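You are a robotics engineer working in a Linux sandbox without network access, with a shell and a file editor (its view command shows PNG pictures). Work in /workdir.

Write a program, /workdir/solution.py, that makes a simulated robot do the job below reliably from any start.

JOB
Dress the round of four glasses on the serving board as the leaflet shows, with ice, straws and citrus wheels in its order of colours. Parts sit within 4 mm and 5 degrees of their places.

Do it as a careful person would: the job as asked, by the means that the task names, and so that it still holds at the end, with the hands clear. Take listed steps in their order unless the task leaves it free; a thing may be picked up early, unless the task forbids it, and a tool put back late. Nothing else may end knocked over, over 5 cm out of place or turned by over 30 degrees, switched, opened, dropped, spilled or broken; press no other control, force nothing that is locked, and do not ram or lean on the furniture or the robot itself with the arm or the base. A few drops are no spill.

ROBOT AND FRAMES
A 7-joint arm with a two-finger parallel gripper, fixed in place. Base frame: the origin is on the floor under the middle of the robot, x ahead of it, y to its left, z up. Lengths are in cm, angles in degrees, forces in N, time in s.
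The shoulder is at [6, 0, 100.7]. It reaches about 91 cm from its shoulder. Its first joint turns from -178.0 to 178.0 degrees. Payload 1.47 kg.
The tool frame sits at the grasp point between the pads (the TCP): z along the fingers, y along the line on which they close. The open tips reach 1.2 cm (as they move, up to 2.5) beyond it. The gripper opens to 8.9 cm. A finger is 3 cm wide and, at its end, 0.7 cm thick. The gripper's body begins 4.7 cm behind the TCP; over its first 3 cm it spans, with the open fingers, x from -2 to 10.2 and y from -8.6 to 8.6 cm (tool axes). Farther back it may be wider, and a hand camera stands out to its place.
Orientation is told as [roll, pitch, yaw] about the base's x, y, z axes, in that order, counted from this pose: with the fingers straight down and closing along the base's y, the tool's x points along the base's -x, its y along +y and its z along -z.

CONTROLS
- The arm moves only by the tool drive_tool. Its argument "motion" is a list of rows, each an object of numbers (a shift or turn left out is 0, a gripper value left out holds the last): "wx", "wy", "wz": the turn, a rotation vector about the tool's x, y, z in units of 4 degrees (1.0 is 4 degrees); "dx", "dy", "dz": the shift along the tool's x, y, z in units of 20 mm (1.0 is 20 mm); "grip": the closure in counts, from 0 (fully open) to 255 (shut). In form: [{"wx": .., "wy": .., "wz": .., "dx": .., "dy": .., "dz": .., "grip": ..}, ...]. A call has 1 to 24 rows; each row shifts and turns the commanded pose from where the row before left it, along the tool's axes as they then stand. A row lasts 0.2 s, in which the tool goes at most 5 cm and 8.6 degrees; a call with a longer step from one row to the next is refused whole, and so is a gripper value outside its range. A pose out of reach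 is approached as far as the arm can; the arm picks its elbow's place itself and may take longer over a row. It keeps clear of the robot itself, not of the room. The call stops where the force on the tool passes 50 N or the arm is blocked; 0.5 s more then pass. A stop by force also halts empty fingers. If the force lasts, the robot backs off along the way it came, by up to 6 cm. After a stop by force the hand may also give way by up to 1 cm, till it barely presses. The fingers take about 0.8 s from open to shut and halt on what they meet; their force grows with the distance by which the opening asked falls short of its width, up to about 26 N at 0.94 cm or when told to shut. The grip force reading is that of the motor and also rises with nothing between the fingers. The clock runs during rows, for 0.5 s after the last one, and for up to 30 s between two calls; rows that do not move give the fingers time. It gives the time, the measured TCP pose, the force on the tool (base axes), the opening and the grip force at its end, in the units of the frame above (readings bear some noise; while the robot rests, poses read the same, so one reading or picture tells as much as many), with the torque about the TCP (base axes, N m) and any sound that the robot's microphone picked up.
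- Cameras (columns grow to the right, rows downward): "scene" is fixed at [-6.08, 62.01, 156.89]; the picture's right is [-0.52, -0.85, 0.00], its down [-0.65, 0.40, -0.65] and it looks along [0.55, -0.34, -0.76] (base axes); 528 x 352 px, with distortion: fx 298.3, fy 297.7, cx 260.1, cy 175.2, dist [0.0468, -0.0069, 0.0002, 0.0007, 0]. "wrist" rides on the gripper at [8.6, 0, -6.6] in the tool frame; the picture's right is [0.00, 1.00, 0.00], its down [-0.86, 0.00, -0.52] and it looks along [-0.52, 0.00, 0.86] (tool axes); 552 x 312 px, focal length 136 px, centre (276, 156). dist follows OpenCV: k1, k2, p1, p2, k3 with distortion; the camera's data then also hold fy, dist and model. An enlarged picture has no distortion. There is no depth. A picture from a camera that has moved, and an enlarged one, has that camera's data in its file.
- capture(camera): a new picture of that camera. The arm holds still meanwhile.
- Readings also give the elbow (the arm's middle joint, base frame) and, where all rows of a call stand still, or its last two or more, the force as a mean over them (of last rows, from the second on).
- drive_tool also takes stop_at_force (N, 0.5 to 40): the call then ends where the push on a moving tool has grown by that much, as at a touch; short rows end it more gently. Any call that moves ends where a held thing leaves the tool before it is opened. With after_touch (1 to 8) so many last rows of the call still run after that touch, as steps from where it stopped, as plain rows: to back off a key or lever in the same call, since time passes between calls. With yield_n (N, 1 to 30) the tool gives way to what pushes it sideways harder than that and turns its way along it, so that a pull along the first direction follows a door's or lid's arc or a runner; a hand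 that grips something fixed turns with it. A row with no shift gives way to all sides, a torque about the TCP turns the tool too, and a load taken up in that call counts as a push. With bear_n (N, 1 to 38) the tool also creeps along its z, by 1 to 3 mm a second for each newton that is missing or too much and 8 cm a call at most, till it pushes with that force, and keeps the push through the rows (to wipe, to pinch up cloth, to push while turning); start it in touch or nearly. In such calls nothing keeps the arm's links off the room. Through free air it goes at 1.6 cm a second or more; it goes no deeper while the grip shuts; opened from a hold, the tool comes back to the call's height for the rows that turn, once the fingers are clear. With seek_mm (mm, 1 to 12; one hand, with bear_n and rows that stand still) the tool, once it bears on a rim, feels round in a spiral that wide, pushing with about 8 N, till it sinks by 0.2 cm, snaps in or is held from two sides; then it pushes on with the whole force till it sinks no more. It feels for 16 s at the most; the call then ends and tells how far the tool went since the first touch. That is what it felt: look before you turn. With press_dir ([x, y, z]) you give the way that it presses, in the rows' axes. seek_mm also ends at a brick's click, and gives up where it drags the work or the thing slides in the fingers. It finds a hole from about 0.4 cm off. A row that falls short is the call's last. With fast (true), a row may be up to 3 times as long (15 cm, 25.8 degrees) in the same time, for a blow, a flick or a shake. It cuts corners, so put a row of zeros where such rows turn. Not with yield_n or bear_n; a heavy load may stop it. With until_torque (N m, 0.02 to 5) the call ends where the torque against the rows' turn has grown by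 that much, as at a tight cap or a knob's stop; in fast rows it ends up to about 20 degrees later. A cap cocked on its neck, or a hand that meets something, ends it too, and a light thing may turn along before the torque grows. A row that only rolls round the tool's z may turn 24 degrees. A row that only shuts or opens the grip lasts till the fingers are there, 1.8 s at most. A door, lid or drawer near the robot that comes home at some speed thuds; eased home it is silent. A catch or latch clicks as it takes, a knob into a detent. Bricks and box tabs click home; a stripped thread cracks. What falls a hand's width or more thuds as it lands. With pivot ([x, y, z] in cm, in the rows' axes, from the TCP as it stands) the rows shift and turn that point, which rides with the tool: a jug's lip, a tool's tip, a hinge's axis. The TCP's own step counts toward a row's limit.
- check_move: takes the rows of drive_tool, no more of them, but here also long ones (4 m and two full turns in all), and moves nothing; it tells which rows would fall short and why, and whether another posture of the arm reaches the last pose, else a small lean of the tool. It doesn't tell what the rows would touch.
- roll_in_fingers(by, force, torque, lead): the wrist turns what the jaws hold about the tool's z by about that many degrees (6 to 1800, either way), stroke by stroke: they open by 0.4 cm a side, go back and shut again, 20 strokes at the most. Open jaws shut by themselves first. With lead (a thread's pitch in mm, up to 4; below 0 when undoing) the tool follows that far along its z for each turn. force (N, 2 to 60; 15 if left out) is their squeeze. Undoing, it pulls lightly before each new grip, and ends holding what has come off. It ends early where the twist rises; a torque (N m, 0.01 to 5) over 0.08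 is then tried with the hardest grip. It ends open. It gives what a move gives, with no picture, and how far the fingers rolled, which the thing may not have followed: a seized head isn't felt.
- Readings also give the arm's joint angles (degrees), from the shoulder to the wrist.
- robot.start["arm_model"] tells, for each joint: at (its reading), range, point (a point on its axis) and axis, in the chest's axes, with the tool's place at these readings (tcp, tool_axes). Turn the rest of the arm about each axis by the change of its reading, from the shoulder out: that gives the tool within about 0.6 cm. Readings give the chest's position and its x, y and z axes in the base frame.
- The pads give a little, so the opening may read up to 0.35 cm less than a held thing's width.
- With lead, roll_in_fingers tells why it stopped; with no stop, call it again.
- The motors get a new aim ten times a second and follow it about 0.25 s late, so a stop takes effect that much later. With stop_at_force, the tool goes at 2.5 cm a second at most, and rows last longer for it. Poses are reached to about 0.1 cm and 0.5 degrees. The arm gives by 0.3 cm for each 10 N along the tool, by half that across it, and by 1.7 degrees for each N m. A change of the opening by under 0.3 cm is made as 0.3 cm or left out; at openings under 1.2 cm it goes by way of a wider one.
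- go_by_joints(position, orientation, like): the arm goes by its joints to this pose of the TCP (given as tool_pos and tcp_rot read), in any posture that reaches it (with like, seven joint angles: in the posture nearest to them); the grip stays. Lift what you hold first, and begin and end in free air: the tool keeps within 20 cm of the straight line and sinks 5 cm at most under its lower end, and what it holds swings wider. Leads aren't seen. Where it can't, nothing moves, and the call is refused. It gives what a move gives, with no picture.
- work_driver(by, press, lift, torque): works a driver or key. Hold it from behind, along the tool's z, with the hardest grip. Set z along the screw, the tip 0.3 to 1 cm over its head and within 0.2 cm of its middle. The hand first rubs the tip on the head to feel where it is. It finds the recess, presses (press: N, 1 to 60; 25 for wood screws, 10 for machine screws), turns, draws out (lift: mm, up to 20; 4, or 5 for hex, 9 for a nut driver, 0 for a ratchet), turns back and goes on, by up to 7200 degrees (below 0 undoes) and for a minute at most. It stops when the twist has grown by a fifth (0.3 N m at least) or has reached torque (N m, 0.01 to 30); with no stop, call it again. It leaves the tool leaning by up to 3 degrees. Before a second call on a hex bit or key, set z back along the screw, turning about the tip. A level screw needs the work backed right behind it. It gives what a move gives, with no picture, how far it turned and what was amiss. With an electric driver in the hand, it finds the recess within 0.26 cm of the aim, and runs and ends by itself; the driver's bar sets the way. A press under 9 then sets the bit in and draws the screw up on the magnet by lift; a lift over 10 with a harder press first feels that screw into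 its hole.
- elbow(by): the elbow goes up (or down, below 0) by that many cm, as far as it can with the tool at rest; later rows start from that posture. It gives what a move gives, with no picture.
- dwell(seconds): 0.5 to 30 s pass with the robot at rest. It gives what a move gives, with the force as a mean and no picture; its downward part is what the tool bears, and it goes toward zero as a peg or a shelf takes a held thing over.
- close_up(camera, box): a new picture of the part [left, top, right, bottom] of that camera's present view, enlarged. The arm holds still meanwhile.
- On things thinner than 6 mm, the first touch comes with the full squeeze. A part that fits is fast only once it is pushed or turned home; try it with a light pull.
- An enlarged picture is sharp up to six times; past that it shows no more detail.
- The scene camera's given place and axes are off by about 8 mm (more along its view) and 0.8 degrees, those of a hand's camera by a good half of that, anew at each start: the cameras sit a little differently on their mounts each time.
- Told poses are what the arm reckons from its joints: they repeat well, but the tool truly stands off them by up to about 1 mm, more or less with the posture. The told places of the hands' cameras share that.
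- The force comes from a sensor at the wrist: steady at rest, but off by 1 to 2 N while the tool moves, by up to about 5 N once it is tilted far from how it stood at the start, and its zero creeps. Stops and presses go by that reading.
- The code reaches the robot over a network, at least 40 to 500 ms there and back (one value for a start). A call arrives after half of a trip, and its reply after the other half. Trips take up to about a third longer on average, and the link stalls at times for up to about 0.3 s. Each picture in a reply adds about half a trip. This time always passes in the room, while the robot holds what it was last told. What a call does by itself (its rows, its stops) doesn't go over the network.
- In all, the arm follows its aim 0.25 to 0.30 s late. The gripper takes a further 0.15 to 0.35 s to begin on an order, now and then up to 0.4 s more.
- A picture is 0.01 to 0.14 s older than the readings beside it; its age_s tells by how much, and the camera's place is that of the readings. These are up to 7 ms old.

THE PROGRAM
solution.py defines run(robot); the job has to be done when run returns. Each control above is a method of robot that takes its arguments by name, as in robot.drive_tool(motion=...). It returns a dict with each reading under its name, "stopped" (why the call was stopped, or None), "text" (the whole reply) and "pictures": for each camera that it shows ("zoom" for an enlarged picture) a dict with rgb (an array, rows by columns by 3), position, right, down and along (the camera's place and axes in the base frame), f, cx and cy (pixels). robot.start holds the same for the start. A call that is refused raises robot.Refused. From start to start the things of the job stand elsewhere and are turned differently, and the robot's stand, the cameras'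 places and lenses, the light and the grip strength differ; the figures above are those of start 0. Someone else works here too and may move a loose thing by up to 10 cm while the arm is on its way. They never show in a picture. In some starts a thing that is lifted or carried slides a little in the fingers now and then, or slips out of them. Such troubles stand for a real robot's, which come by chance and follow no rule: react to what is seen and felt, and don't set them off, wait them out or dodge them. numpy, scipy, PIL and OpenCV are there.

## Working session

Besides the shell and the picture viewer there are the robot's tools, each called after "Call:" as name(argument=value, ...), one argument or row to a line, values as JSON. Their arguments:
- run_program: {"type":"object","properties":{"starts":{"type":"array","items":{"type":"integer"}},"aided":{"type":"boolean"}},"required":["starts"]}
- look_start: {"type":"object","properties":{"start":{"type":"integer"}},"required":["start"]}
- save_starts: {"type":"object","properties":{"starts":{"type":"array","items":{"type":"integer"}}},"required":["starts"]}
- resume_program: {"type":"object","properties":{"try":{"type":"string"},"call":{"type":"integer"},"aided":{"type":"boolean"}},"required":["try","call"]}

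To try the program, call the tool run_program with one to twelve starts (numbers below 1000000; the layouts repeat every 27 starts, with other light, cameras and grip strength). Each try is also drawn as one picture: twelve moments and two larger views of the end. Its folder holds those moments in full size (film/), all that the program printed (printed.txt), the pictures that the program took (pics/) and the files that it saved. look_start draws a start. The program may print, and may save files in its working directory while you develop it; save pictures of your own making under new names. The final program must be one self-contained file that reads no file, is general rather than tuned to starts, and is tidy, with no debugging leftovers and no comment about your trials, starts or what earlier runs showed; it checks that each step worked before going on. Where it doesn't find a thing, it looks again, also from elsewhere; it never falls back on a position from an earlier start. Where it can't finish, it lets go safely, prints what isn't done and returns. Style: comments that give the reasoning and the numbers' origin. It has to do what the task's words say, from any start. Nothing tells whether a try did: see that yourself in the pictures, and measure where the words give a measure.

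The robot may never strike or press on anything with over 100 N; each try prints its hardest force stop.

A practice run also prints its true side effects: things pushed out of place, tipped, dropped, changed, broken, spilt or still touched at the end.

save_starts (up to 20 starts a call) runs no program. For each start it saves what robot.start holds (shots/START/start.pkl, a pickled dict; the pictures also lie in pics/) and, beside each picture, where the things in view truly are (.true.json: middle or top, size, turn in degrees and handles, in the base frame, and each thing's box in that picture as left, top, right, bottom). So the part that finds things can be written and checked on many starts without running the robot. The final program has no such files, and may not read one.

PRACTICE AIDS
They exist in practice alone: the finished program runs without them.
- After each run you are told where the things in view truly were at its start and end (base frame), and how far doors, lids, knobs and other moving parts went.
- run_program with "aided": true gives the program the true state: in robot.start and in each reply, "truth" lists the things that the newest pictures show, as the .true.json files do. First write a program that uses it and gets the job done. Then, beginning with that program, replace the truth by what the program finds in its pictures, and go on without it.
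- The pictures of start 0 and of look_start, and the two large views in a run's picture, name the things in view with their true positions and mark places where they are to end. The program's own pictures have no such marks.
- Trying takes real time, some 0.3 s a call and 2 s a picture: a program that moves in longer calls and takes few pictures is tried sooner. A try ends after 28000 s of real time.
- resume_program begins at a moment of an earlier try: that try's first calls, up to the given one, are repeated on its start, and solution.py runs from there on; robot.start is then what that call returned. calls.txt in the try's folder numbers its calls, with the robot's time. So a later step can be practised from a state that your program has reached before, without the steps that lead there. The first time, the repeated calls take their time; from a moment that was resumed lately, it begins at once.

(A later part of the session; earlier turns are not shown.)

```bash
cd /workdir && cat src/b_see.py src/c_glass.py
```

```text
# ---------------------------------------------------------------------------------------------
# Pictures and the fitting of outlines to them
# ---------------------------------------------------------------------------------------------
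class View:
    """A picture with its camera; `told` is the camera pose that the robot reported."""

    def __init__(self, picture, mount=np.zeros(6)):
        self.rgb = np.asarray(picture["rgb"], np.float32)
        axes = np.stack([picture[k] for k in ("right", "down", "along")], 1)
        self.told = Pose(picture["position"], Rotation.from_matrix(axes).as_matrix())
        self.camera = self.told.nudged(mount)
        self.f = float(picture["f"])
        # The told centre counts from the picture's edge, array indices from a pixel's middle.
        self.centre = np.array([picture["cx"], picture["cy"]], float) - 0.5
        self.k1 = float(picture["dist"][0]) if "dist" in picture else 0.0
        self.colours = np.log(cv2.GaussianBlur(self.rgb, (0, 0), 0.6) + 20)
        self.maps = {}
        self.fingers = None

    def project(self, points, camera=None):
        camera = camera or self.camera
        local = (points - camera.p) @ camera.R
        flat = local[..., :2] / np.maximum(local[..., 2:], 1e-3)
        if self.k1:
            flat = flat * (1 + self.k1 * np.minimum((flat ** 2).sum(-1, keepdims=True), 2))
        return flat * self.f + self.centre

    def inside(self, uv, margin=2):
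        h, w = self.rgb.shape[:2]
        return ((uv[..., 0] > margin) & (uv[..., 0] < w - 1 - margin)
                & (uv[..., 1] > margin) & (uv[..., 1] < h - 1 - margin))

    def clear(self, uv):
        """Whether these pixels show the room rather than the fingers."""
        free = np.ones(uv.shape[:-1], bool)
        if self.fingers is not None:
            free = sample(self.fingers, uv) < 0.5
        return free

    def ray(self, uv):
        flat = (np.asarray(uv, float) - self.centre) / self.f
        return unit(np.concatenate([flat, np.ones_like(flat[..., :1])], -1) @ self.camera.R.T)

    def pixels_per_cm(self, point):
        return self.f / max((point - self.camera.p) @ self.camera.axis, 1.0)

    def map(self, name):
        """A channel of the picture; logarithms make contrasts independent of the exposure."""
        if name not in self.maps:
            r, g, b = cv2.split(self.colours)
            self.maps[name] = {"light": (r + g + b) / 3, "red": r - g, "blue": b,
                               "pale": b - r, "icy": b - r / 2}[name]
        return self.maps[name]


def sample(image, uv):
    """Bilinear samples at pixel positions of any array shape."""
    flat = np.clip(uv, -1e4, 1e4).astype(np.float32)
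    flat = flat if uv.ndim == 3 else flat.reshape(-1, 1, 2)
    values = cv2.remap(image, flat, None, cv2.INTER_LINEAR, borderMode=cv2.BORDER_REPLICATE)
    return values.reshape(uv.shape[:-1] + image.shape[2:])


def plan_grid(frame, xs, ys, z):
    """Points of a level grid in a frame, at height z; rows run along y."""
    x, y = np.meshgrid(xs, ys)
    points = frame(np.stack([x, y, np.zeros_like(x)], -1))
    points[..., 2] = z
    return points


class Area:
    """A rectangle of the table, given by its spans along the x and y of a level frame."""

    def __init__(self, frame, x_span, y_span):
        self.frame, self.x_span, self.y_span = frame, x_span, y_span

    def grid(self, cell, z):
        return plan_grid(self.frame, np.arange(*self.x_span, cell), np.arange(*self.y_span, cell), z)

    def holds(self, point):
        x, y, _ = self.frame.inverse()(point)
        return self.x_span[0] <= x <= self.x_span[1] and self.y_span[0] <= y <= self.y_span[1]


def around(point, radius):
    return Area(upright(point), (-radius, radius), (-radius, radius))


def peaks(score, count, spacing):
    """Row, column and value of the highest peaks that lie at least `spacing` cells apart."""
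    score = score.astype(np.float32)
    found = []
    for _ in range(count):
        row, col = np.unravel_index(np.argmax(score), score.shape)
        found.append((row, col, float(score[row, col])))
        cv2.circle(score, (int(col), int(row)), int(spacing), -1e9, -1)
    return found


def circle(radius, count=48):
    """Points of a circle in the xy plane, and their outward directions."""
    out = heading(np.arange(count) * 360.0 / count)
    return out * radius, out


def rectangle(length, width, step, inset):
    """Points on the sides of a rectangle in the xy plane, and their outward directions."""
    points, outs = [], []
    for k in range(4):
        out, along = heading(90.0 * k), heading(90.0 * k + 90)
        depth, span = (length, width) if k % 2 == 0 else (width, length)
        offsets = np.linspace(-1, 1, int(span / step) + 1) * (span / 2 - inset)
        points.append(out * depth / 2 + offsets[:, None] * along)
        outs.append(np.tile(out, (len(offsets), 1)))
    return np.vstack(points), np.vstack(outs)


def edge_field(views, grid, channel):
    """Mean direction in which a channel rises, for edges that lie at the grid's height.

    Only the direction counts, so that a faint outline of the right shape beats a glaring edge.
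    """
    rise, count = np.zeros((2,) + grid.shape[:2], np.float32), 0
    for view in views:
        uv = view.project(grid)
        seen = view.inside(uv) & view.clear(uv)
        slopes = np.gradient(cv2.GaussianBlur(sample(view.map(channel), uv), (0, 0), 1.0))
        rise += slopes[::-1] / (np.hypot(*slopes) + 0.015) * seen
        count = count + seen
    return rise / (np.maximum(count, 1) + 0.3).astype(np.float32)


def match_outline(field, cell, points, rises, yaws):
    """For each cell, how well the field rises as given at the outline's points; and at what yaw."""
    half = int(np.linalg.norm(points, axis=1).max() / cell) + 2
    scores = []
    for yaw in yaws:
        axes = turn(UP * yaw)
        cols, rows = (np.round(points @ axes.T / cell).astype(int) + half).T[:2]
        scores.append(0)
        for k in range(2):
            kernel = np.zeros((2 * half + 1,) * 2, np.float32)
            np.add.at(kernel, (rows, cols), (rises @ axes.T)[:, k] / len(points))
            scores[-1] += cv2.filter2D(field[k], -1, kernel, borderType=cv2.BORDER_CONSTANT)
    return np.max(scores, 0), yaws[np.argmax(scores, 0)]


def across(view, points, tangents, outs, camera=None):
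    """Pixels of outline points and the picture's unit normals there, pointing outwards."""
    uv = view.project(points, camera)
    along = unit(view.project(points + 0.01 * tangents, camera) - uv)
    normal = along[..., ::-1] * [1, -1]
    outward = view.project(points + 0.01 * outs, camera) - uv
    return uv, normal * np.where((normal * outward).sum(-1, keepdims=True) < 0, -1, 1)


PROFILE_STEP = 0.5  # pixels between the samples of a profile across an outline
POINT_WEIGHT = 0.5  # neighbouring points err alike, so each counts as good to 1.4 pixels only


def blur_along(profiles, sigma):
    sigma /= PROFILE_STEP
    return cv2.GaussianBlur(profiles, (2 * int(3 * sigma) + 1, 1), sigma)


def slope(profiles, sigma=0.7):
    """Change of a profile from 1 pixel inside to 1 pixel outside."""
    smooth = blur_along(profiles, sigma)
    return np.roll(smooth, -2, 1) - np.roll(smooth, 2, 1)


def ridge(profiles, width):
    """How much a line of this width (pixels) outshines both of its sides."""
    smooth = blur_along(profiles, max(0.5, width / 4))
    k = int(round((0.6 * width + 1.0) / PROFILE_STEP))
    over_left, over_right = smooth - np.roll(smooth, k, 1), smooth - np.roll(smooth, -k, 1)
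    return 0.75 * np.minimum(over_left, over_right) + 0.25 * np.maximum(over_left, over_right)


def band(profiles, width):
    """A profile's mean over a band of this width (pixels), less that of 2 pixels on either side."""
    half = width / PROFILE_STEP / 2
    x = np.abs(np.arange(-int(half) - 5, int(half) + 6))
    inner = np.clip(half + 0.5 - x, 0, 1)
    outer = np.clip(half + 4.5 - x, 0, 1) - inner
    return cv2.filter2D(profiles, -1, np.float32([inner / inner.sum() - outer / outer.sum()]))


def unlike(colours, colour, brightness=0.3):
    """Distance between logarithmic colours, in which brightness counts for less than hue."""
    gap = colours - colour
    mean = gap.mean(-1, keepdims=True)
    return np.sqrt(((gap - mean) ** 2).sum(-1) + brightness * mean[..., 0] ** 2).astype(np.float32)


def strongest(view, uv, normal, reach, respond, floor):
    """How far along each normal, within `reach` pixels, the response peaks; and a weight for it."""
    pad = 18
    offsets = np.arange(-np.ceil(reach) - pad, np.ceil(reach) + pad + 0.1, PROFILE_STEP)
    response = respond(view, uv[:, None] + offsets[None, :, None] * normal[:, None])
    # Saturating the response keeps one glaring edge from beating the nearer, right one.
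    liked = np.tanh(response / (4 * floor)) * (1 - 0.4 * (offsets / reach) ** 2)
    is_peak = (response >= np.roll(response, 1, 1)) & (response >= np.roll(response, -1, 1))
    liked[~is_peak | (np.abs(offsets) > reach)] = -1
    best = np.clip(liked.argmax(1), 1, len(offsets) - 2)
    rows = np.arange(len(uv))
    left, mid, right = (response[rows, best + k] for k in (-1, 0, 1))
    bend = np.minimum(left - 2 * mid + right, -1e-9)
    shift = offsets[best] + PROFILE_STEP * np.clip(0.5 * (left - right) / bend, -1, 1)
    weight = np.clip(mid / floor - 0.5, 0, 1) * (liked[rows, best] > 0)
    return shift, weight


def fit_outline(views, outline, spread, reaches, respond, floor, slack=0.001):
    """Fit the parameters x of a model, starting from zero, to its edges in several pictures.

    outline(x, view) gives pixels and normals of the model's edge points, and a mask of those to be
    used.  `spread` is how large each parameter may plausibly be, `reaches` the search range in
    pixels for each round.  Each picture may slide by about `slack` pixels, which keeps the arm's
    own error out of a part's tilt.  Returns x and, for each view, the share of the points in the
    picture that lie on an edge (nan where hardly any are in it).
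    """
    size = len(spread)
    spread = np.r_[spread, [slack] * 2 * len(views)]
    x = np.zeros(len(spread))
    for reach in reaches:
        misses, weights, slopes, used = [], [], [], []
        for i, view in enumerate(views):
            slide = slice(size + 2 * i, size + 2 * i + 2)
            uv, normal, use = outline(x[:size], view)
            change = np.zeros((len(uv), len(x)))
            for k, step in enumerate(np.eye(size) * 1e-3):
                change[:, k] = ((outline(x[:size] + step, view)[0] - uv) * normal).sum(1) / 1e-3
            change[:, slide] = normal
            uv = uv + x[slide]
            use = use & view.inside(uv) & view.clear(uv)
            miss, weight = strongest(view, uv, normal, reach, respond, floor)
            misses.append(miss)
            weights.append(weight * use)
            slopes.append(change)
            used.append(use)
        # Least squares in which points far from the consensus lose their say (Cauchy weights).
        change, miss, step = np.vstack(slopes), np.concatenate(misses), np.zeros(len(x))
        for tolerance in np.geomspace(reach, max(0.5, reach / 5), 8):
            weight = np.concatenate(weights) / (1 + ((miss - change @ step) / tolerance) ** 2)
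            weighted = change.T * weight * POINT_WEIGHT
            step = np.linalg.solve(weighted @ change + np.diag(spread ** -2.0),
                                   weighted @ miss - x / spread ** 2)
        x += step
    support = [np.sum((np.abs(miss - change @ step) < 1.2) * weight) / use.sum()
               if use.sum() >= 8 else np.nan
               for miss, change, weight, use in zip(misses, slopes, weights, used)]
    return x[:size], np.array(support)


def narrowing(first, last):
    """Search ranges that shrink to 0.6 of their size from round to round."""
    return list(np.geomspace(first, last, int(np.log(last / first) / np.log(0.6)) + 2))


def slack(views):
    return 1.0 if len(views) > 1 else 0.001


def overall(support):
    """Support over all views that show a thing; a single view counts for less than several."""
    return float(np.nansum(support) / (np.sum(support >= 0) + 0.3))


def showing(views, point):
    return [view for view in views if view.inside(view.project(point))]


def mean_support(support):
    return 0.0 if np.isnan(support).all() else float(np.nanmean(support))


def best_fit(fits):
    """Of several pairs (pose, support), the one with the most support."""
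    return max(fits, key=lambda fit: mean_support(fit[1]))


# ---------------------------------------------------------------------------------------------
# The board, and the camera's calibration on it
# ---------------------------------------------------------------------------------------------
def spot_board(views, area, z):
    """Score and rough pose of the board's top: four dark discs in a row."""
    cell = 0.35
    grid = area.grid(cell, z)
    points, outs, is_side = board_edges()
    score, yaw = match_outline(edge_field(views, grid, "light"), cell, points[~is_side],
                               outs[~is_side], np.arange(0, 180, 3.0))
    row, col, value = peaks(score, 1, 1)[0]
    return value, upright(grid[row, col], area.frame.yaw + yaw[row, col])


def recess_x(index):
    return PITCH * (index - 1.5)


def board_edges():
    ring, ring_out = circle(RECESS_R, 32)
    sides, sides_out = rectangle(BOARD[0], BOARD[1], 0.6, 0.6)
    # The brass plate, 6 cm long, spoils the middle of a long side.
    clear = (np.abs(sides[:, 0]) > 3.5)
    points = np.vstack([ring + [recess_x(i), 0, 0] for i in range(4)] + [sides[clear]])
    outs = np.vstack([ring_out] * 4 + [sides_out[clear]])
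    return points, outs, np.arange(len(points)) >= 4 * len(ring)


def fit_board(views, board, mount=None, reaches=(12, 7, 4, 2, 2)):
    """Pose of the board's top; with `mount` given, also the camera's mounting error.

    The recesses are darker than the top, and the top is darker than the table.  Of the outer edges
    only those count that hide their side face, as the side's lower edge would mislead.
    """
    points, outs, is_side = board_edges()

    def pose_of(x):
        return upright(board.p + x[:3], board.yaw + x[3])

    def outline(x, view):
        pose = pose_of(x)
        camera = view.camera if mount is None else view.told.nudged(mount + x[4:])
        world, out = pose(points), outs @ pose.R.T
        facing = ((camera.p - world) * out).sum(1)
        uv, normal = across(view, world, np.cross(UP, out), out, camera)
        return uv, normal, ~is_side | (facing < 1.0)

    def respond(view, uv):
        return slope(sample(view.map("light"), uv))

    # The mounting is told to be off by about 5 mm and half a degree.
    spread = [9, 9, 0.002, 30] if mount is None else [9, 9, 3, 30] + [1.0] * 6
    x, support = fit_outline(views, outline, spread, reaches, respond, 0.04)
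    return pose_of(x), None if mount is None else mount + x[4:], support


def plate_contrast(views, board):
    """How much yellower than the rest of that side the middle of the board's -y side is."""
    x, z = np.meshgrid(np.arange(-8, 8.1, 0.25), np.arange(-1.7, -0.3, 0.2))
    points = board(np.stack([x, np.full_like(x, -BOARD[1] / 2 - 0.05), z], -1))
    contrasts = [0.0]
    for view in views:
        uv = view.project(points)
        if unit(view.camera.p - board([0, -BOARD[1] / 2, 0])) @ board.R[:, 1] < -0.05 \
                and view.inside(uv).all():
            rgb = sample(view.rgb, uv)
            yellow = (rgb[..., 1] - rgb[..., 2]).mean(0) / view.rgb.mean()
            parts = [np.median(yellow[np.abs(x[0] - at) < 1.1]) for at in (-1.2, 1.2, -5, 5)]
            contrasts.append(min(parts[:2]) - max(parts[2:]))
    return float(max(contrasts))


# ---------------------------------------------------------------------------------------------
# The leaflet: its pose is that of the middle of its lower edge, with y up the page
# ---------------------------------------------------------------------------------------------
def find_leaflet(views, area, table):
    """Score and pose of the leaflet, whose lower edge is a white line 42 cm long."""
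    cell = 0.4
    grid = area.grid(cell, table + LEAFLET_FOOT)
    along = np.arange(-26, 26.1, cell)
    rises = np.where(np.abs(along) < LEAFLET[0] / 2, 1.0, -1.0)[:, None] * [0, 1, 0]
    score, yaw = match_outline(edge_field(views, grid, "icy"), cell, along[:, None] * [1, 0, 0],
                               rises, np.arange(-45, 45, 1.5))
    row, col, _ = peaks(score, 1, 1)[0]
    foot = upright(grid[row, col], area.frame.yaw + yaw[row, col])
    points, outs = rectangle(LEAFLET[0], LEAFLET[1], 1.0, 1.0)
    points += [0, LEAFLET[1] / 2, 0]

    def page(x):
        return foot.nudged([x[0], x[1], 0, 0, 0, x[2]]).nudged([0, 0, 0, LEAFLET_SLOPE, 0, 0])

    def outline(x, view):
        pose = page(x)
        out = outs @ pose.R.T
        # Higher up, the page stands against the equally white window sill.
        use = (points[:, 1] < 18) & ((view.camera.p - pose.p) @ pose.axis > 3)
        return across(view, pose(points), np.cross(pose.axis, out), out) + (use,)

    def respond(view, uv):
        return -slope(sample(view.map("icy"), uv))

    x, support = fit_outline(views, outline, [3, 2, 3], narrowing(20, 2), respond, 0.04, 1.0)
    return overall(support), page(x)


def read_leaflet(view, page):
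    """The straws' and wheels' colours from left to right, from the picture of the finished round.

    That picture shows the first glass's straw at (-7.0, 11.1) on the page and its wheel at
    (-6.0, 9.1); the other glasses follow in steps of (3.13, -0.36).  Each colour is there once, so
    the order that suits all four best is taken.  Returns the worst misfit in hue, and both orders.
    """
    def patch(x, y, width, height):
        xs, ys = np.meshgrid(np.arange(-width, width, 0.04), np.arange(-height, height, 0.08))
        return sample(view.colours, view.project(page(np.stack([x + xs, y + ys, 0 * xs], -1))))

    paper = np.median(patch(-2, 13, 5, 0.3), (0, 1))

    def ink(colours):
        """Mean chroma of the most colourful tenth; the paper gives the white balance."""
        chroma = -np.diff((colours - paper).reshape(-1, 3), axis=1)
        return chroma[np.argsort(-np.linalg.norm(chroma, axis=1))[:len(chroma) // 10]].mean(0)

    def misfit(chroma, hue):
        # A printed wheel has a chroma of about 0.5, and bare paper one under 0.03.
        return 200 * np.linalg.norm(chroma) if hue is None else abs(wrap(bearing(chroma) - hue))

    worst, orders = 0, []
    for hues, x, y, size in (STRAW_INKS, -7.0, 11.1, (0.7, 0.6)), (WHEEL_INKS, -6.0, 9.1, (0.3, 0.5)):
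        inks = [ink(patch(x + 3.13 * i, y - 0.36 * i, *size)) for i in range(4)]
        misfits = {order: [misfit(chroma, hues[name]) for chroma, name in zip(inks, order)]
                   for order in itertools.permutations(hues)}
        orders.append(min(misfits, key=lambda order: np.square(misfits[order]).sum()))
        worst = max(worst, *misfits[orders[-1]])
    return worst, orders[0], orders[1]


# ---------------------------------------------------------------------------------------------
# Glasses: a pose is that of the rim's middle, with z along the glass
# ---------------------------------------------------------------------------------------------
def shifted(image, offset):
    """The image as seen from `offset` cells (x, y) farther on."""
    matrix = np.float32([[1, 0, -offset[0]], [0, 1, -offset[1]]])
    return cv2.warpAffine(image, matrix, image.shape[::-1], borderMode=cv2.BORDER_REPLICATE)


def spot_glasses(views, area, table):
    """Scores and rough poses of glasses.  A rim is a thin ring, bright in the blue channel."""
    cell = 0.2
    grid = area.grid(cell, table + GLASS_H + MAT / 2)
    total, count = np.zeros((2,) + grid.shape[:2], np.float32)
    for view in views:
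        uv = view.project(grid)
        blue, seen = sample(view.map("blue"), uv), view.inside(uv).astype(np.float32)
        rings, shares = np.zeros((2,) + blue.shape, np.float32)
        for out in heading(np.arange(0, 180, 15.0))[:, :2]:
            line = blue - np.maximum(shifted(blue, 2 * out), shifted(blue, -2 * out))
            line = np.tanh(np.maximum(line, 0) / 0.06) * seen
            # A cell of slack either way allows for a glass that leans or stands on the mat.
            line = np.max([line, 0.8 * shifted(line, out), 0.8 * shifted(line, -out)], 0)
            for side in (-1, 1):
                rings += shifted(line, side * out * RIM_R / cell) / 24
                shares += shifted(seen, side * out * RIM_R / cell) / 24
        # Clutter raises the score all round; a true ring makes a narrow peak.
        rings = cv2.dilate(rings - cv2.blur(rings, (11, 11)), np.ones((5, 5)))
        total += rings
        count += shares
    score = cv2.GaussianBlur(total / (np.maximum(count, 1) + 0.5), (0, 0), 1.5)
    return [(value, upright(grid[row, col])) for row, col, value in peaks(score, 8, 5 / cell)]


def fit_glass(views, pose, spread, reach):
    """Fit the rim's circle.  `spread` has three shifts and two turns, along the pose's axes."""
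    points, outs = circle(RIM_R, 60)

    def outline(x, view):
        placed = pose.nudged(np.r_[x, 0])
        out = outs @ placed.R.T
        return across(view, placed(points), np.cross(placed.axis, out), out) + (True,)

    def width(view):
        return 0.19 * view.pixels_per_cm(pose.p)

    def bright_line(view, uv):
        return ridge(sample(view.map("blue"), uv), width(view))

    def grey_line(view, uv):
        # Once found, the rim is told by its own grey, for against the leaflet it is the darker.
        grey = np.median(sample(view.colours, view.project(pose(points))), 0)
        return band(-0.3 * np.tanh(unlike(sample(view.colours, uv), grey) / 0.15), width(view))

    for respond, reaches in (bright_line, narrowing(reach, 4)), (grey_line, (4, 2, 2)):
        x, support = fit_outline(views, outline, spread, reaches, respond, 0.04, slack(views))
        pose = pose.nudged(np.r_[x, 0])
    return pose, support
```

```bash
cd /workdir && cat src/d_ice.py src/e_garnish.py src/f_room.py
```

```text
# ---------------------------------------------------------------------------------------------
# Ice blocks: a pose is that of the middle of an end face, with z along the block and out of it
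# ---------------------------------------------------------------------------------------------
def block_edges(step):
    """Points on the block's 12 edges, with the normals of the two faces that meet there."""
    half = np.array([ICE_W, ICE_W, ICE_H]) / 2
    points, first, second = [], [], []
    for a, b, c in (0, 1, 2), (0, 2, 1), (1, 2, 0):
        for sign_a, sign_b in itertools.product((-1, 1), repeat=2):
            # The corners are rounded, so the points keep 4 mm from them.
            for t in np.linspace(-1, 1, int(2 * half[c] / step) + 1) * (half[c] - 0.4):
                one, two = np.eye(3)[a] * sign_a, np.eye(3)[b] * sign_b
                points.append((one + two) * (half - ICE_ROUNDING) + np.eye(3)[c] * t - UP * half)
                first.append(one)
                second.append(two)
    return np.array(points), np.array(first), np.array(second)


def block_outline(view, edges, pose, whole):
    """Pixels and normals of the edge points, and which lie on the silhouette or the upper face."""
    points, first, second = pose(edges[0]), edges[1] @ pose.R.T, edges[2] @ pose.R.T
    sight = unit(view.camera.p - points)
    tangent = np.cross(first, second)
    out = unit(np.cross(tangent, sight))
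    if whole:
        use = (sight * first).sum(1) * (sight * second).sum(1) < 0
        outward = first + second
    else:
        use = np.maximum(first[:, 2], second[:, 2]) > 0.75
        outward = np.where(first[:, 2:] > second[:, 2:], second, first)
    out *= np.sign((out * outward).sum(1, keepdims=True))
    # The brightness falls off 0.4 mm inside the true edge, where the rounding turns away.
    return across(view, points + (ICE_ROUNDING - 0.04) * out, tangent, out) + (use,)


def resting_block(middle, yaw, lying):
    """The pose of a block that stands or lies with its middle at this point."""
    axes = turn(UP * yaw) @ turn([0, 90 * lying, 0])
    return Pose(middle + axes[:, 2] * ICE_H / 2, axes)


def spot_ice(views, area, table):
    """Scores and poses of blocks, best first.  Against wood and mat, ice is bright and bluish."""
    cell, found = 0.25, []
    for lying in False, True:
        height, length = (ICE_W, ICE_H) if lying else (ICE_H, ICE_W)
        grid = area.grid(cell, table + MAT / 3 + height)
        points, outs = rectangle(length, ICE_W, cell, 0.3)
        score, yaws = match_outline(edge_field(views, grid, "icy"), cell, points, -outs,
                                    np.arange(0, 180 if lying else 90, 7.5))
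        for row, col, value in peaks(score, 10, 3 / cell):
            middle = grid[row, col] - UP * height / 2
            seeing = showing(views, middle)
            if value < 0.15 or not seeing:
                continue
            yaw = area.frame.yaw + yaws[row, col]
            spread = [0.2, 1, 1, 15, 0.1, 0.1] if lying else [1, 1, 0.2, 0.1, 0.1, 15]
            pose, face = fit_ice(seeing, resting_block(middle, yaw, lying), spread, 4)
            support = (face + fit_ice(seeing, pose, [0.05] * 6, 2, whole=True)[1]) / 2
            found.append((overall(support), pose))
    return sorted(found, key=lambda entry: -entry[0])


def fit_ice(views, pose, spread, reach, whole=False):
    """Fit the block's upper face, or its whole silhouette.  `spread` has three shifts and three turns.

    It turns about its middle, or, if the silhouette is fitted, about the end that the fingers hold.
    """
    edges = block_edges(0.35)
    end = Pose(UP * (0.5 if whole else ICE_H / 2))
    middle = pose @ end.inverse()

    def outline(x, view):
        return block_outline(view, edges, middle.nudged(x) @ end, whole)

    def respond(view, uv):
        return -slope(sample(view.map("icy"), uv))

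    x, support = fit_outline(views, outline, spread, narrowing(reach, 2), respond, 0.025, slack(views))
    return middle.nudged(x) @ end, support


# ---------------------------------------------------------------------------------------------
# Straws (pose: the upper end, z along the straw) and wheels (pose: the middle, y along the axle)
# ---------------------------------------------------------------------------------------------
def tint(colours, colour):
    """How strongly logarithmic colours show this hue; the wood scores about 0.35 as orange."""
    cos, sin, _ = heading(HUES[colour])
    red, yellow = colours[..., 0] - colours[..., 1], colours[..., 1] - colours[..., 2]
    along, aside = cos * red + sin * yellow, np.abs(cos * yellow - sin * red)
    shade = np.maximum(along - 2 * np.maximum(aside - 0.15 * along, 0), 0)
    if cos > 0:
        # Shaded wood has the warm hues too, but its red stays under about 100 of 255.
        shade *= np.clip((colours[..., 0] - 4.7) / 0.4, 0, 1)
    return shade.astype(np.float32)


def tinted_edge(colour):
    """Response to an edge that has this hue on its inner side, and no more of it outside."""
    def respond(view, uv):
        shade = blur_along(tint(sample(view.colours, uv), colour), 1.0)
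        inner, outer = np.roll(shade, 4, 1), np.roll(shade, -4, 1)
        fitting = np.clip(inner / 0.3, 0, 1) * np.clip((inner - outer + 0.1) / 0.25, 0, 1)
        # The step is taken from plain values, as logarithms would draw it to its darker side.
        step = np.linalg.norm([slope(plane) for plane in cv2.split(sample(view.rgb, uv))], axis=0)
        return fitting * step / 250
    return respond


def cylinder_outline(view, end, axis, radius, length, along):
    """Silhouette of a cylinder that runs from `end` against `axis`.

    Returns the points' pixels and normals, and a mask.  The two sides are sampled at the distances
    `along` from the end; the points of both end circles follow.
    """
    sight = view.camera.p - end
    level = sight - (sight @ axis) * axis
    toward, sine = unit(level), min(radius / max(np.linalg.norm(level), 1e-6), 1.0)
    aside = np.cross(axis, toward)
    grazing = [sine * toward + k * np.sqrt(1 - sine ** 2) * aside for k in (-1, 1)]
    points = [end - along[:, None] * axis + radius * out for out in grazing]
    outs = [np.tile(out, (len(along), 1)) for out in grazing]
    tangents = [np.tile(axis, (2 * len(along), 1))]
    use = [np.full(2 * len(along), sine < 0.5)]
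    ring = circle(1.0, 16 if radius < 1 else 48)[0] @ [toward, aside, axis]
    for middle, face in (end, axis), (end - length * axis, -axis):
        rim = middle + radius * ring
        face_seen = (view.camera.p - middle) @ face > 0
        use.append((ring @ toward > sine) != face_seen)
        points.append(rim)
        outs.append(ring + face)
        tangents.append(np.cross(axis, ring))
    uv, normal = across(view, np.vstack(points), np.vstack(tangents), np.vstack(outs))
    return uv, normal, np.concatenate(use), np.vstack(points)


def spot_tinted(views, area, colour, heights, blur):
    """The likeliest places of a part of this hue that shows at all these heights."""
    cell, total, count = 0.25, 0, 0
    for view in views:
        tints = {name: tint(view.colours, name) for name in HUES}
        # The table fills much of any picture, so what is no stronger than that isn't a part.
        shade = tints[colour] - np.percentile(tints[colour], 75) - 0.08
        shade = np.clip(shade / 0.25, 0, 1) * (tints[colour] >= np.max(list(tints.values()), 0))
        for z in heights:
            grid = area.grid(cell, z)
            uv = view.project(grid)
            seen = view.inside(uv) & view.clear(uv)
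            total, count = total + seen * sample(shade.astype(np.float32), uv), count + seen
    score = (total / (count + 0.5 * len(heights))).astype(np.float32)
    score = cv2.GaussianBlur(score, (0, 0), blur / cell) - cv2.GaussianBlur(score, (0, 0), 2 / cell)
    return [grid[row, col] for row, col, value in peaks(score, 4, 2.5 / cell) if value > 0.03]


def spot_straw(views, area, colour, top):
    """Score and pose of a straw that stands with its end at the height `top`."""
    found = [(0.0, None)]
    for place in spot_tinted(views, area, colour, top - np.linspace(1, 11, 6), 0.25):
        pose = upright(at_height(place, top))
        seeing = showing(views, pose.p - 6 * UP)
        if seeing:
            pose, support = fit_straw(seeing, pose, colour, [1, 1, 0.3, 2, 2], 5)
            found.append((overall(support), pose))
    return max(found, key=lambda entry: entry[0])


def fit_straw(views, pose, colour, spread, reach, shown=(0.0, 11.0)):
    """Fit the stretch `shown` of a straw, counted from its upper end; `spread` as for a glass."""
    along = np.linspace(shown[0] + 0.3, shown[1] - 0.3, 20)
    ends = np.r_[np.ones(40, bool), np.full(16, shown[0] == 0), np.full(16, shown[1] == STRAW_H)]

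    def outline(x, view):
        placed = pose.nudged(np.r_[x, 0])
        uv, normal, use, _ = cylinder_outline(view, placed.p, placed.axis, STRAW_R, STRAW_H, along)
        return uv, normal, use & ends

    x, support = fit_outline(views, outline, spread, narrowing(reach, 2), tinted_edge(colour), 0.04,
                             slack(views))
    return pose.nudged(np.r_[x, 0]), support


def straw_slide(view, pose):
    """How far a held straw has slid.  Its upper end is in deep shade, but keeps its strong colour."""
    aside = unit(np.cross(pose.p - view.camera.p, pose.axis))
    far_edge = pose.p + STRAW_R * np.cross(pose.axis, aside)
    slides, offsets = np.arange(-1, SLIDE, 0.05), np.linspace(-0.2, 0.2, 9)
    points = far_edge - slides[:, None, None] * pose.axis + offsets[:, None] * aside
    # The straws have a chroma of 0.8 or more in the shade; the wood has up to 0.5.
    chroma = np.linalg.norm(np.diff(sample(view.colours, view.project(points))), axis=-1).max(1)
    slide = slides[np.argmax(cv2.blur(chroma, (1, 5)) > 0.6)]
    return slide if 0.3 < abs(slide) and slide > slides[0] else 0.0


def fit_wheel(views, pose, colour, spread, reach):
    """Fit a wheel's upper part, clear of its slit.  `spread`: three shifts, lean and yaw."""
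    def moved(x):
        return pose.nudged(np.r_[x[:4], 0, x[4]])

    def outline(x, view):
        placed = moved(x)
        axle = placed.R[:, 1]
        uv, normal, use, points = cylinder_outline(
            view, placed.p + axle * WHEEL_T / 2, axle, WHEEL_R, WHEEL_T, np.linspace(0.2, 0.5, 4))
        return uv, normal, use & ((points - placed.p) @ placed.axis > -1.2)

    x, support = fit_outline(views, outline, spread, narrowing(reach, 2), tinted_edge(colour), 0.04,
                             slack(views))
    return moved(x), support


def spot_wheel(views, area, colour, z):
    """Score and pose of a wheel that hangs with its middle at the height z."""
    found = [(0.0, None)]
    for place in spot_tinted(views, area, colour, z + np.array([0.5, 1.3, 2.1]), 0.8):
        seeing = showing(views, place)
        for yaw in np.arange(0, 180, 30.0) if seeing else ():
            pose = upright(at_height(place, z), yaw)
            pose, support = fit_wheel(seeing, pose, colour, [1, 1, 0.1, 1, 20], 6)
            found.append((overall(support), pose))
    return max(found, key=lambda entry: entry[0])


# ---------------------------------------------------------------------------------------------
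# What stands on the table, and the room that the hand needs
# ---------------------------------------------------------------------------------------------
class Thing:
    """A thing on the table; `served` marks one that has been put in its place on the board."""

    # Middle and half sizes in the thing's own frame.  The leaflet's prop is counted in with it.
    BODIES = {
        "glass": (-UP * GLASS_H / 2, [GLASS_R, GLASS_R, GLASS_H / 2]),
        "ice": (-UP * ICE_H / 2, [ICE_W / 2, ICE_W / 2, ICE_H / 2]),
        "straw": (-UP * STRAW_H / 2, [STRAW_R, STRAW_R, STRAW_H / 2]),
        "wheel": (0 * UP, [WHEEL_R, WHEEL_T / 2, WHEEL_R]),
        "board": (-UP * BOARD[2] / 2, BOARD / 2),
        "leaflet": ([0, LEAFLET[1] / 2, -4], [LEAFLET[0] / 2, LEAFLET[1] / 2, 4]),
        "bump": (0 * UP, [0.5, 0.5, 0.5]),
    }

    def __init__(self, kind, pose, colour=None):
        self.kind, self.pose, self.colour = kind, pose, colour
        self.centre, self.half = (np.array(v, float) for v in self.BODIES[kind])
        self.served = False

    def __str__(self):
        return f"{self.colour} {self.kind}" if self.colour else self.kind

    @property
    def middle(self):
        return self.pose(self.centre)

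    @property
    def lying(self):
        return abs(self.pose.axis[2]) < 0.7

    def distance(self, points):
        """Distance of points from the thing's surface, negative inside.  A glass is hollow."""
        x, y, z = np.moveaxis(np.abs((points - self.middle) @ self.pose.R), -1, 0)
        if self.kind == "glass":
            gaps = [np.abs(np.hypot(x, y) - RIM_R) - (GLASS_R - RIM_R), z - self.half[2]]
        elif self.kind == "straw":
            gaps = [np.hypot(x, y) - STRAW_R, z - self.half[2]]
        elif self.kind == "wheel":
            gaps = [np.hypot(x, z) - WHEEL_R, y - self.half[1]]
        else:
            gaps = [x - self.half[0], y - self.half[1], z - self.half[2]]
        return np.linalg.norm(np.maximum(gaps, 0), axis=0) + np.minimum(np.max(gaps, 0), 0)

    def balls(self):
        """Balls (x, y, z, radius) in its own frame that enclose it as it is carried, and may slide."""
        radius = self.half[0] * (1.5 if self.kind == "ice" else 1.1)
        reach = self.half[2] - radius
        return np.array([[*(self.centre + UP * t), radius]
                         for t in np.linspace(-reach - SLIDE, reach, int(reach) + 3)])


def fingertip(width):
    """How far the fingers reach beyond the TCP: 1.2 cm when open, 2.5 cm when shut."""
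    return 1.2 + 1.3 * max(0.0, 1 - (width / OPEN) ** 2) ** 0.8


def finger_balls(width, side):
    """Balls (x, y, z, radius) in the tool's frame that fill one finger: pad, bar and links."""
    y, tip = width / 2, fingertip(width)
    balls = [(x, y + 0.35, tip - back, 0.35) for x in (-1.15, -0.4, 0.4, 1.15) for back in (0.35, 1.1, 1.9)]
    balls += [(x, y + 0.65, tip - back, 0.65) for x in (-0.5, 0.5) for back in (1.5, 2.7, 3.9)]
    balls += [(0, y + 1.5, tip - 4.9, 1.1), (0, y + 3.1, tip - 6.3, 1.15)]
    return np.array(balls) * [1, side, 1, 1]


def finger_mask(view, tool, width):
    """The part of a wrist picture that the fingers cover."""
    mask = np.zeros(view.rgb.shape[:2], np.float32)
    for side in -1, 1:
        balls = finger_balls(width, side)
        corners = np.array(list(itertools.product((-1, 1), repeat=3)))
        hull = balls[:, None, :3] + corners * (balls[:, None, 3:] + [0.25, 0.02, 0.1])
        pixels = view.project(tool(hull.reshape(-1, 3))).clip(-3000, 3000)
        cv2.fillConvexPoly(mask, cv2.convexHull(np.int32(pixels)), 1.0)
    return mask


# The rest of the hand, as measured in pictures of it: body, wrist, plug box, camera and bracket.
BODY_BALLS = np.array([(0, y, -6.8, 2.1) for y in (-2.6, 0, 2.6)] + [(0, 0, -10, 3.6)]
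                      + [(0, 0, z, 4.3) for z in (-14, -18, -22, -26)]
                      + [(-4.4, 0, z, 2.3) for z in (-9.6, -11)]
                      + [(8.6, 0, -6.8, 2.1), (6.2, 0, -9, 1.8), (4, 0, -11, 1.8)])


class Room:
    """The table's height and all things that have been found on it."""

    def __init__(self):
        self.table = TABLE_GUESS
        self.things = []
        # The hand travels over anything that it may not know of: the leaflet, until that is found.
        self.headroom = 28.0

    def add(self, kind, pose, colour=None):
        self.things.append(Thing(kind, pose, colour))
        return self.things[-1]

    def loose(self, kind, colour=None):
        return [thing for thing in self.things
                if (thing.kind, thing.colour, thing.served) == (kind, colour, False)]

    def gap(self, centres, radii, without=()):
        """For each set of balls, its least distance from any thing."""
        gaps = np.full(centres.shape[:-1], 99.0)
        for thing in self.things:
            if thing not in without:
                gaps = np.minimum(gaps, thing.distance(centres))
        return (gaps - radii).min(-1)
```

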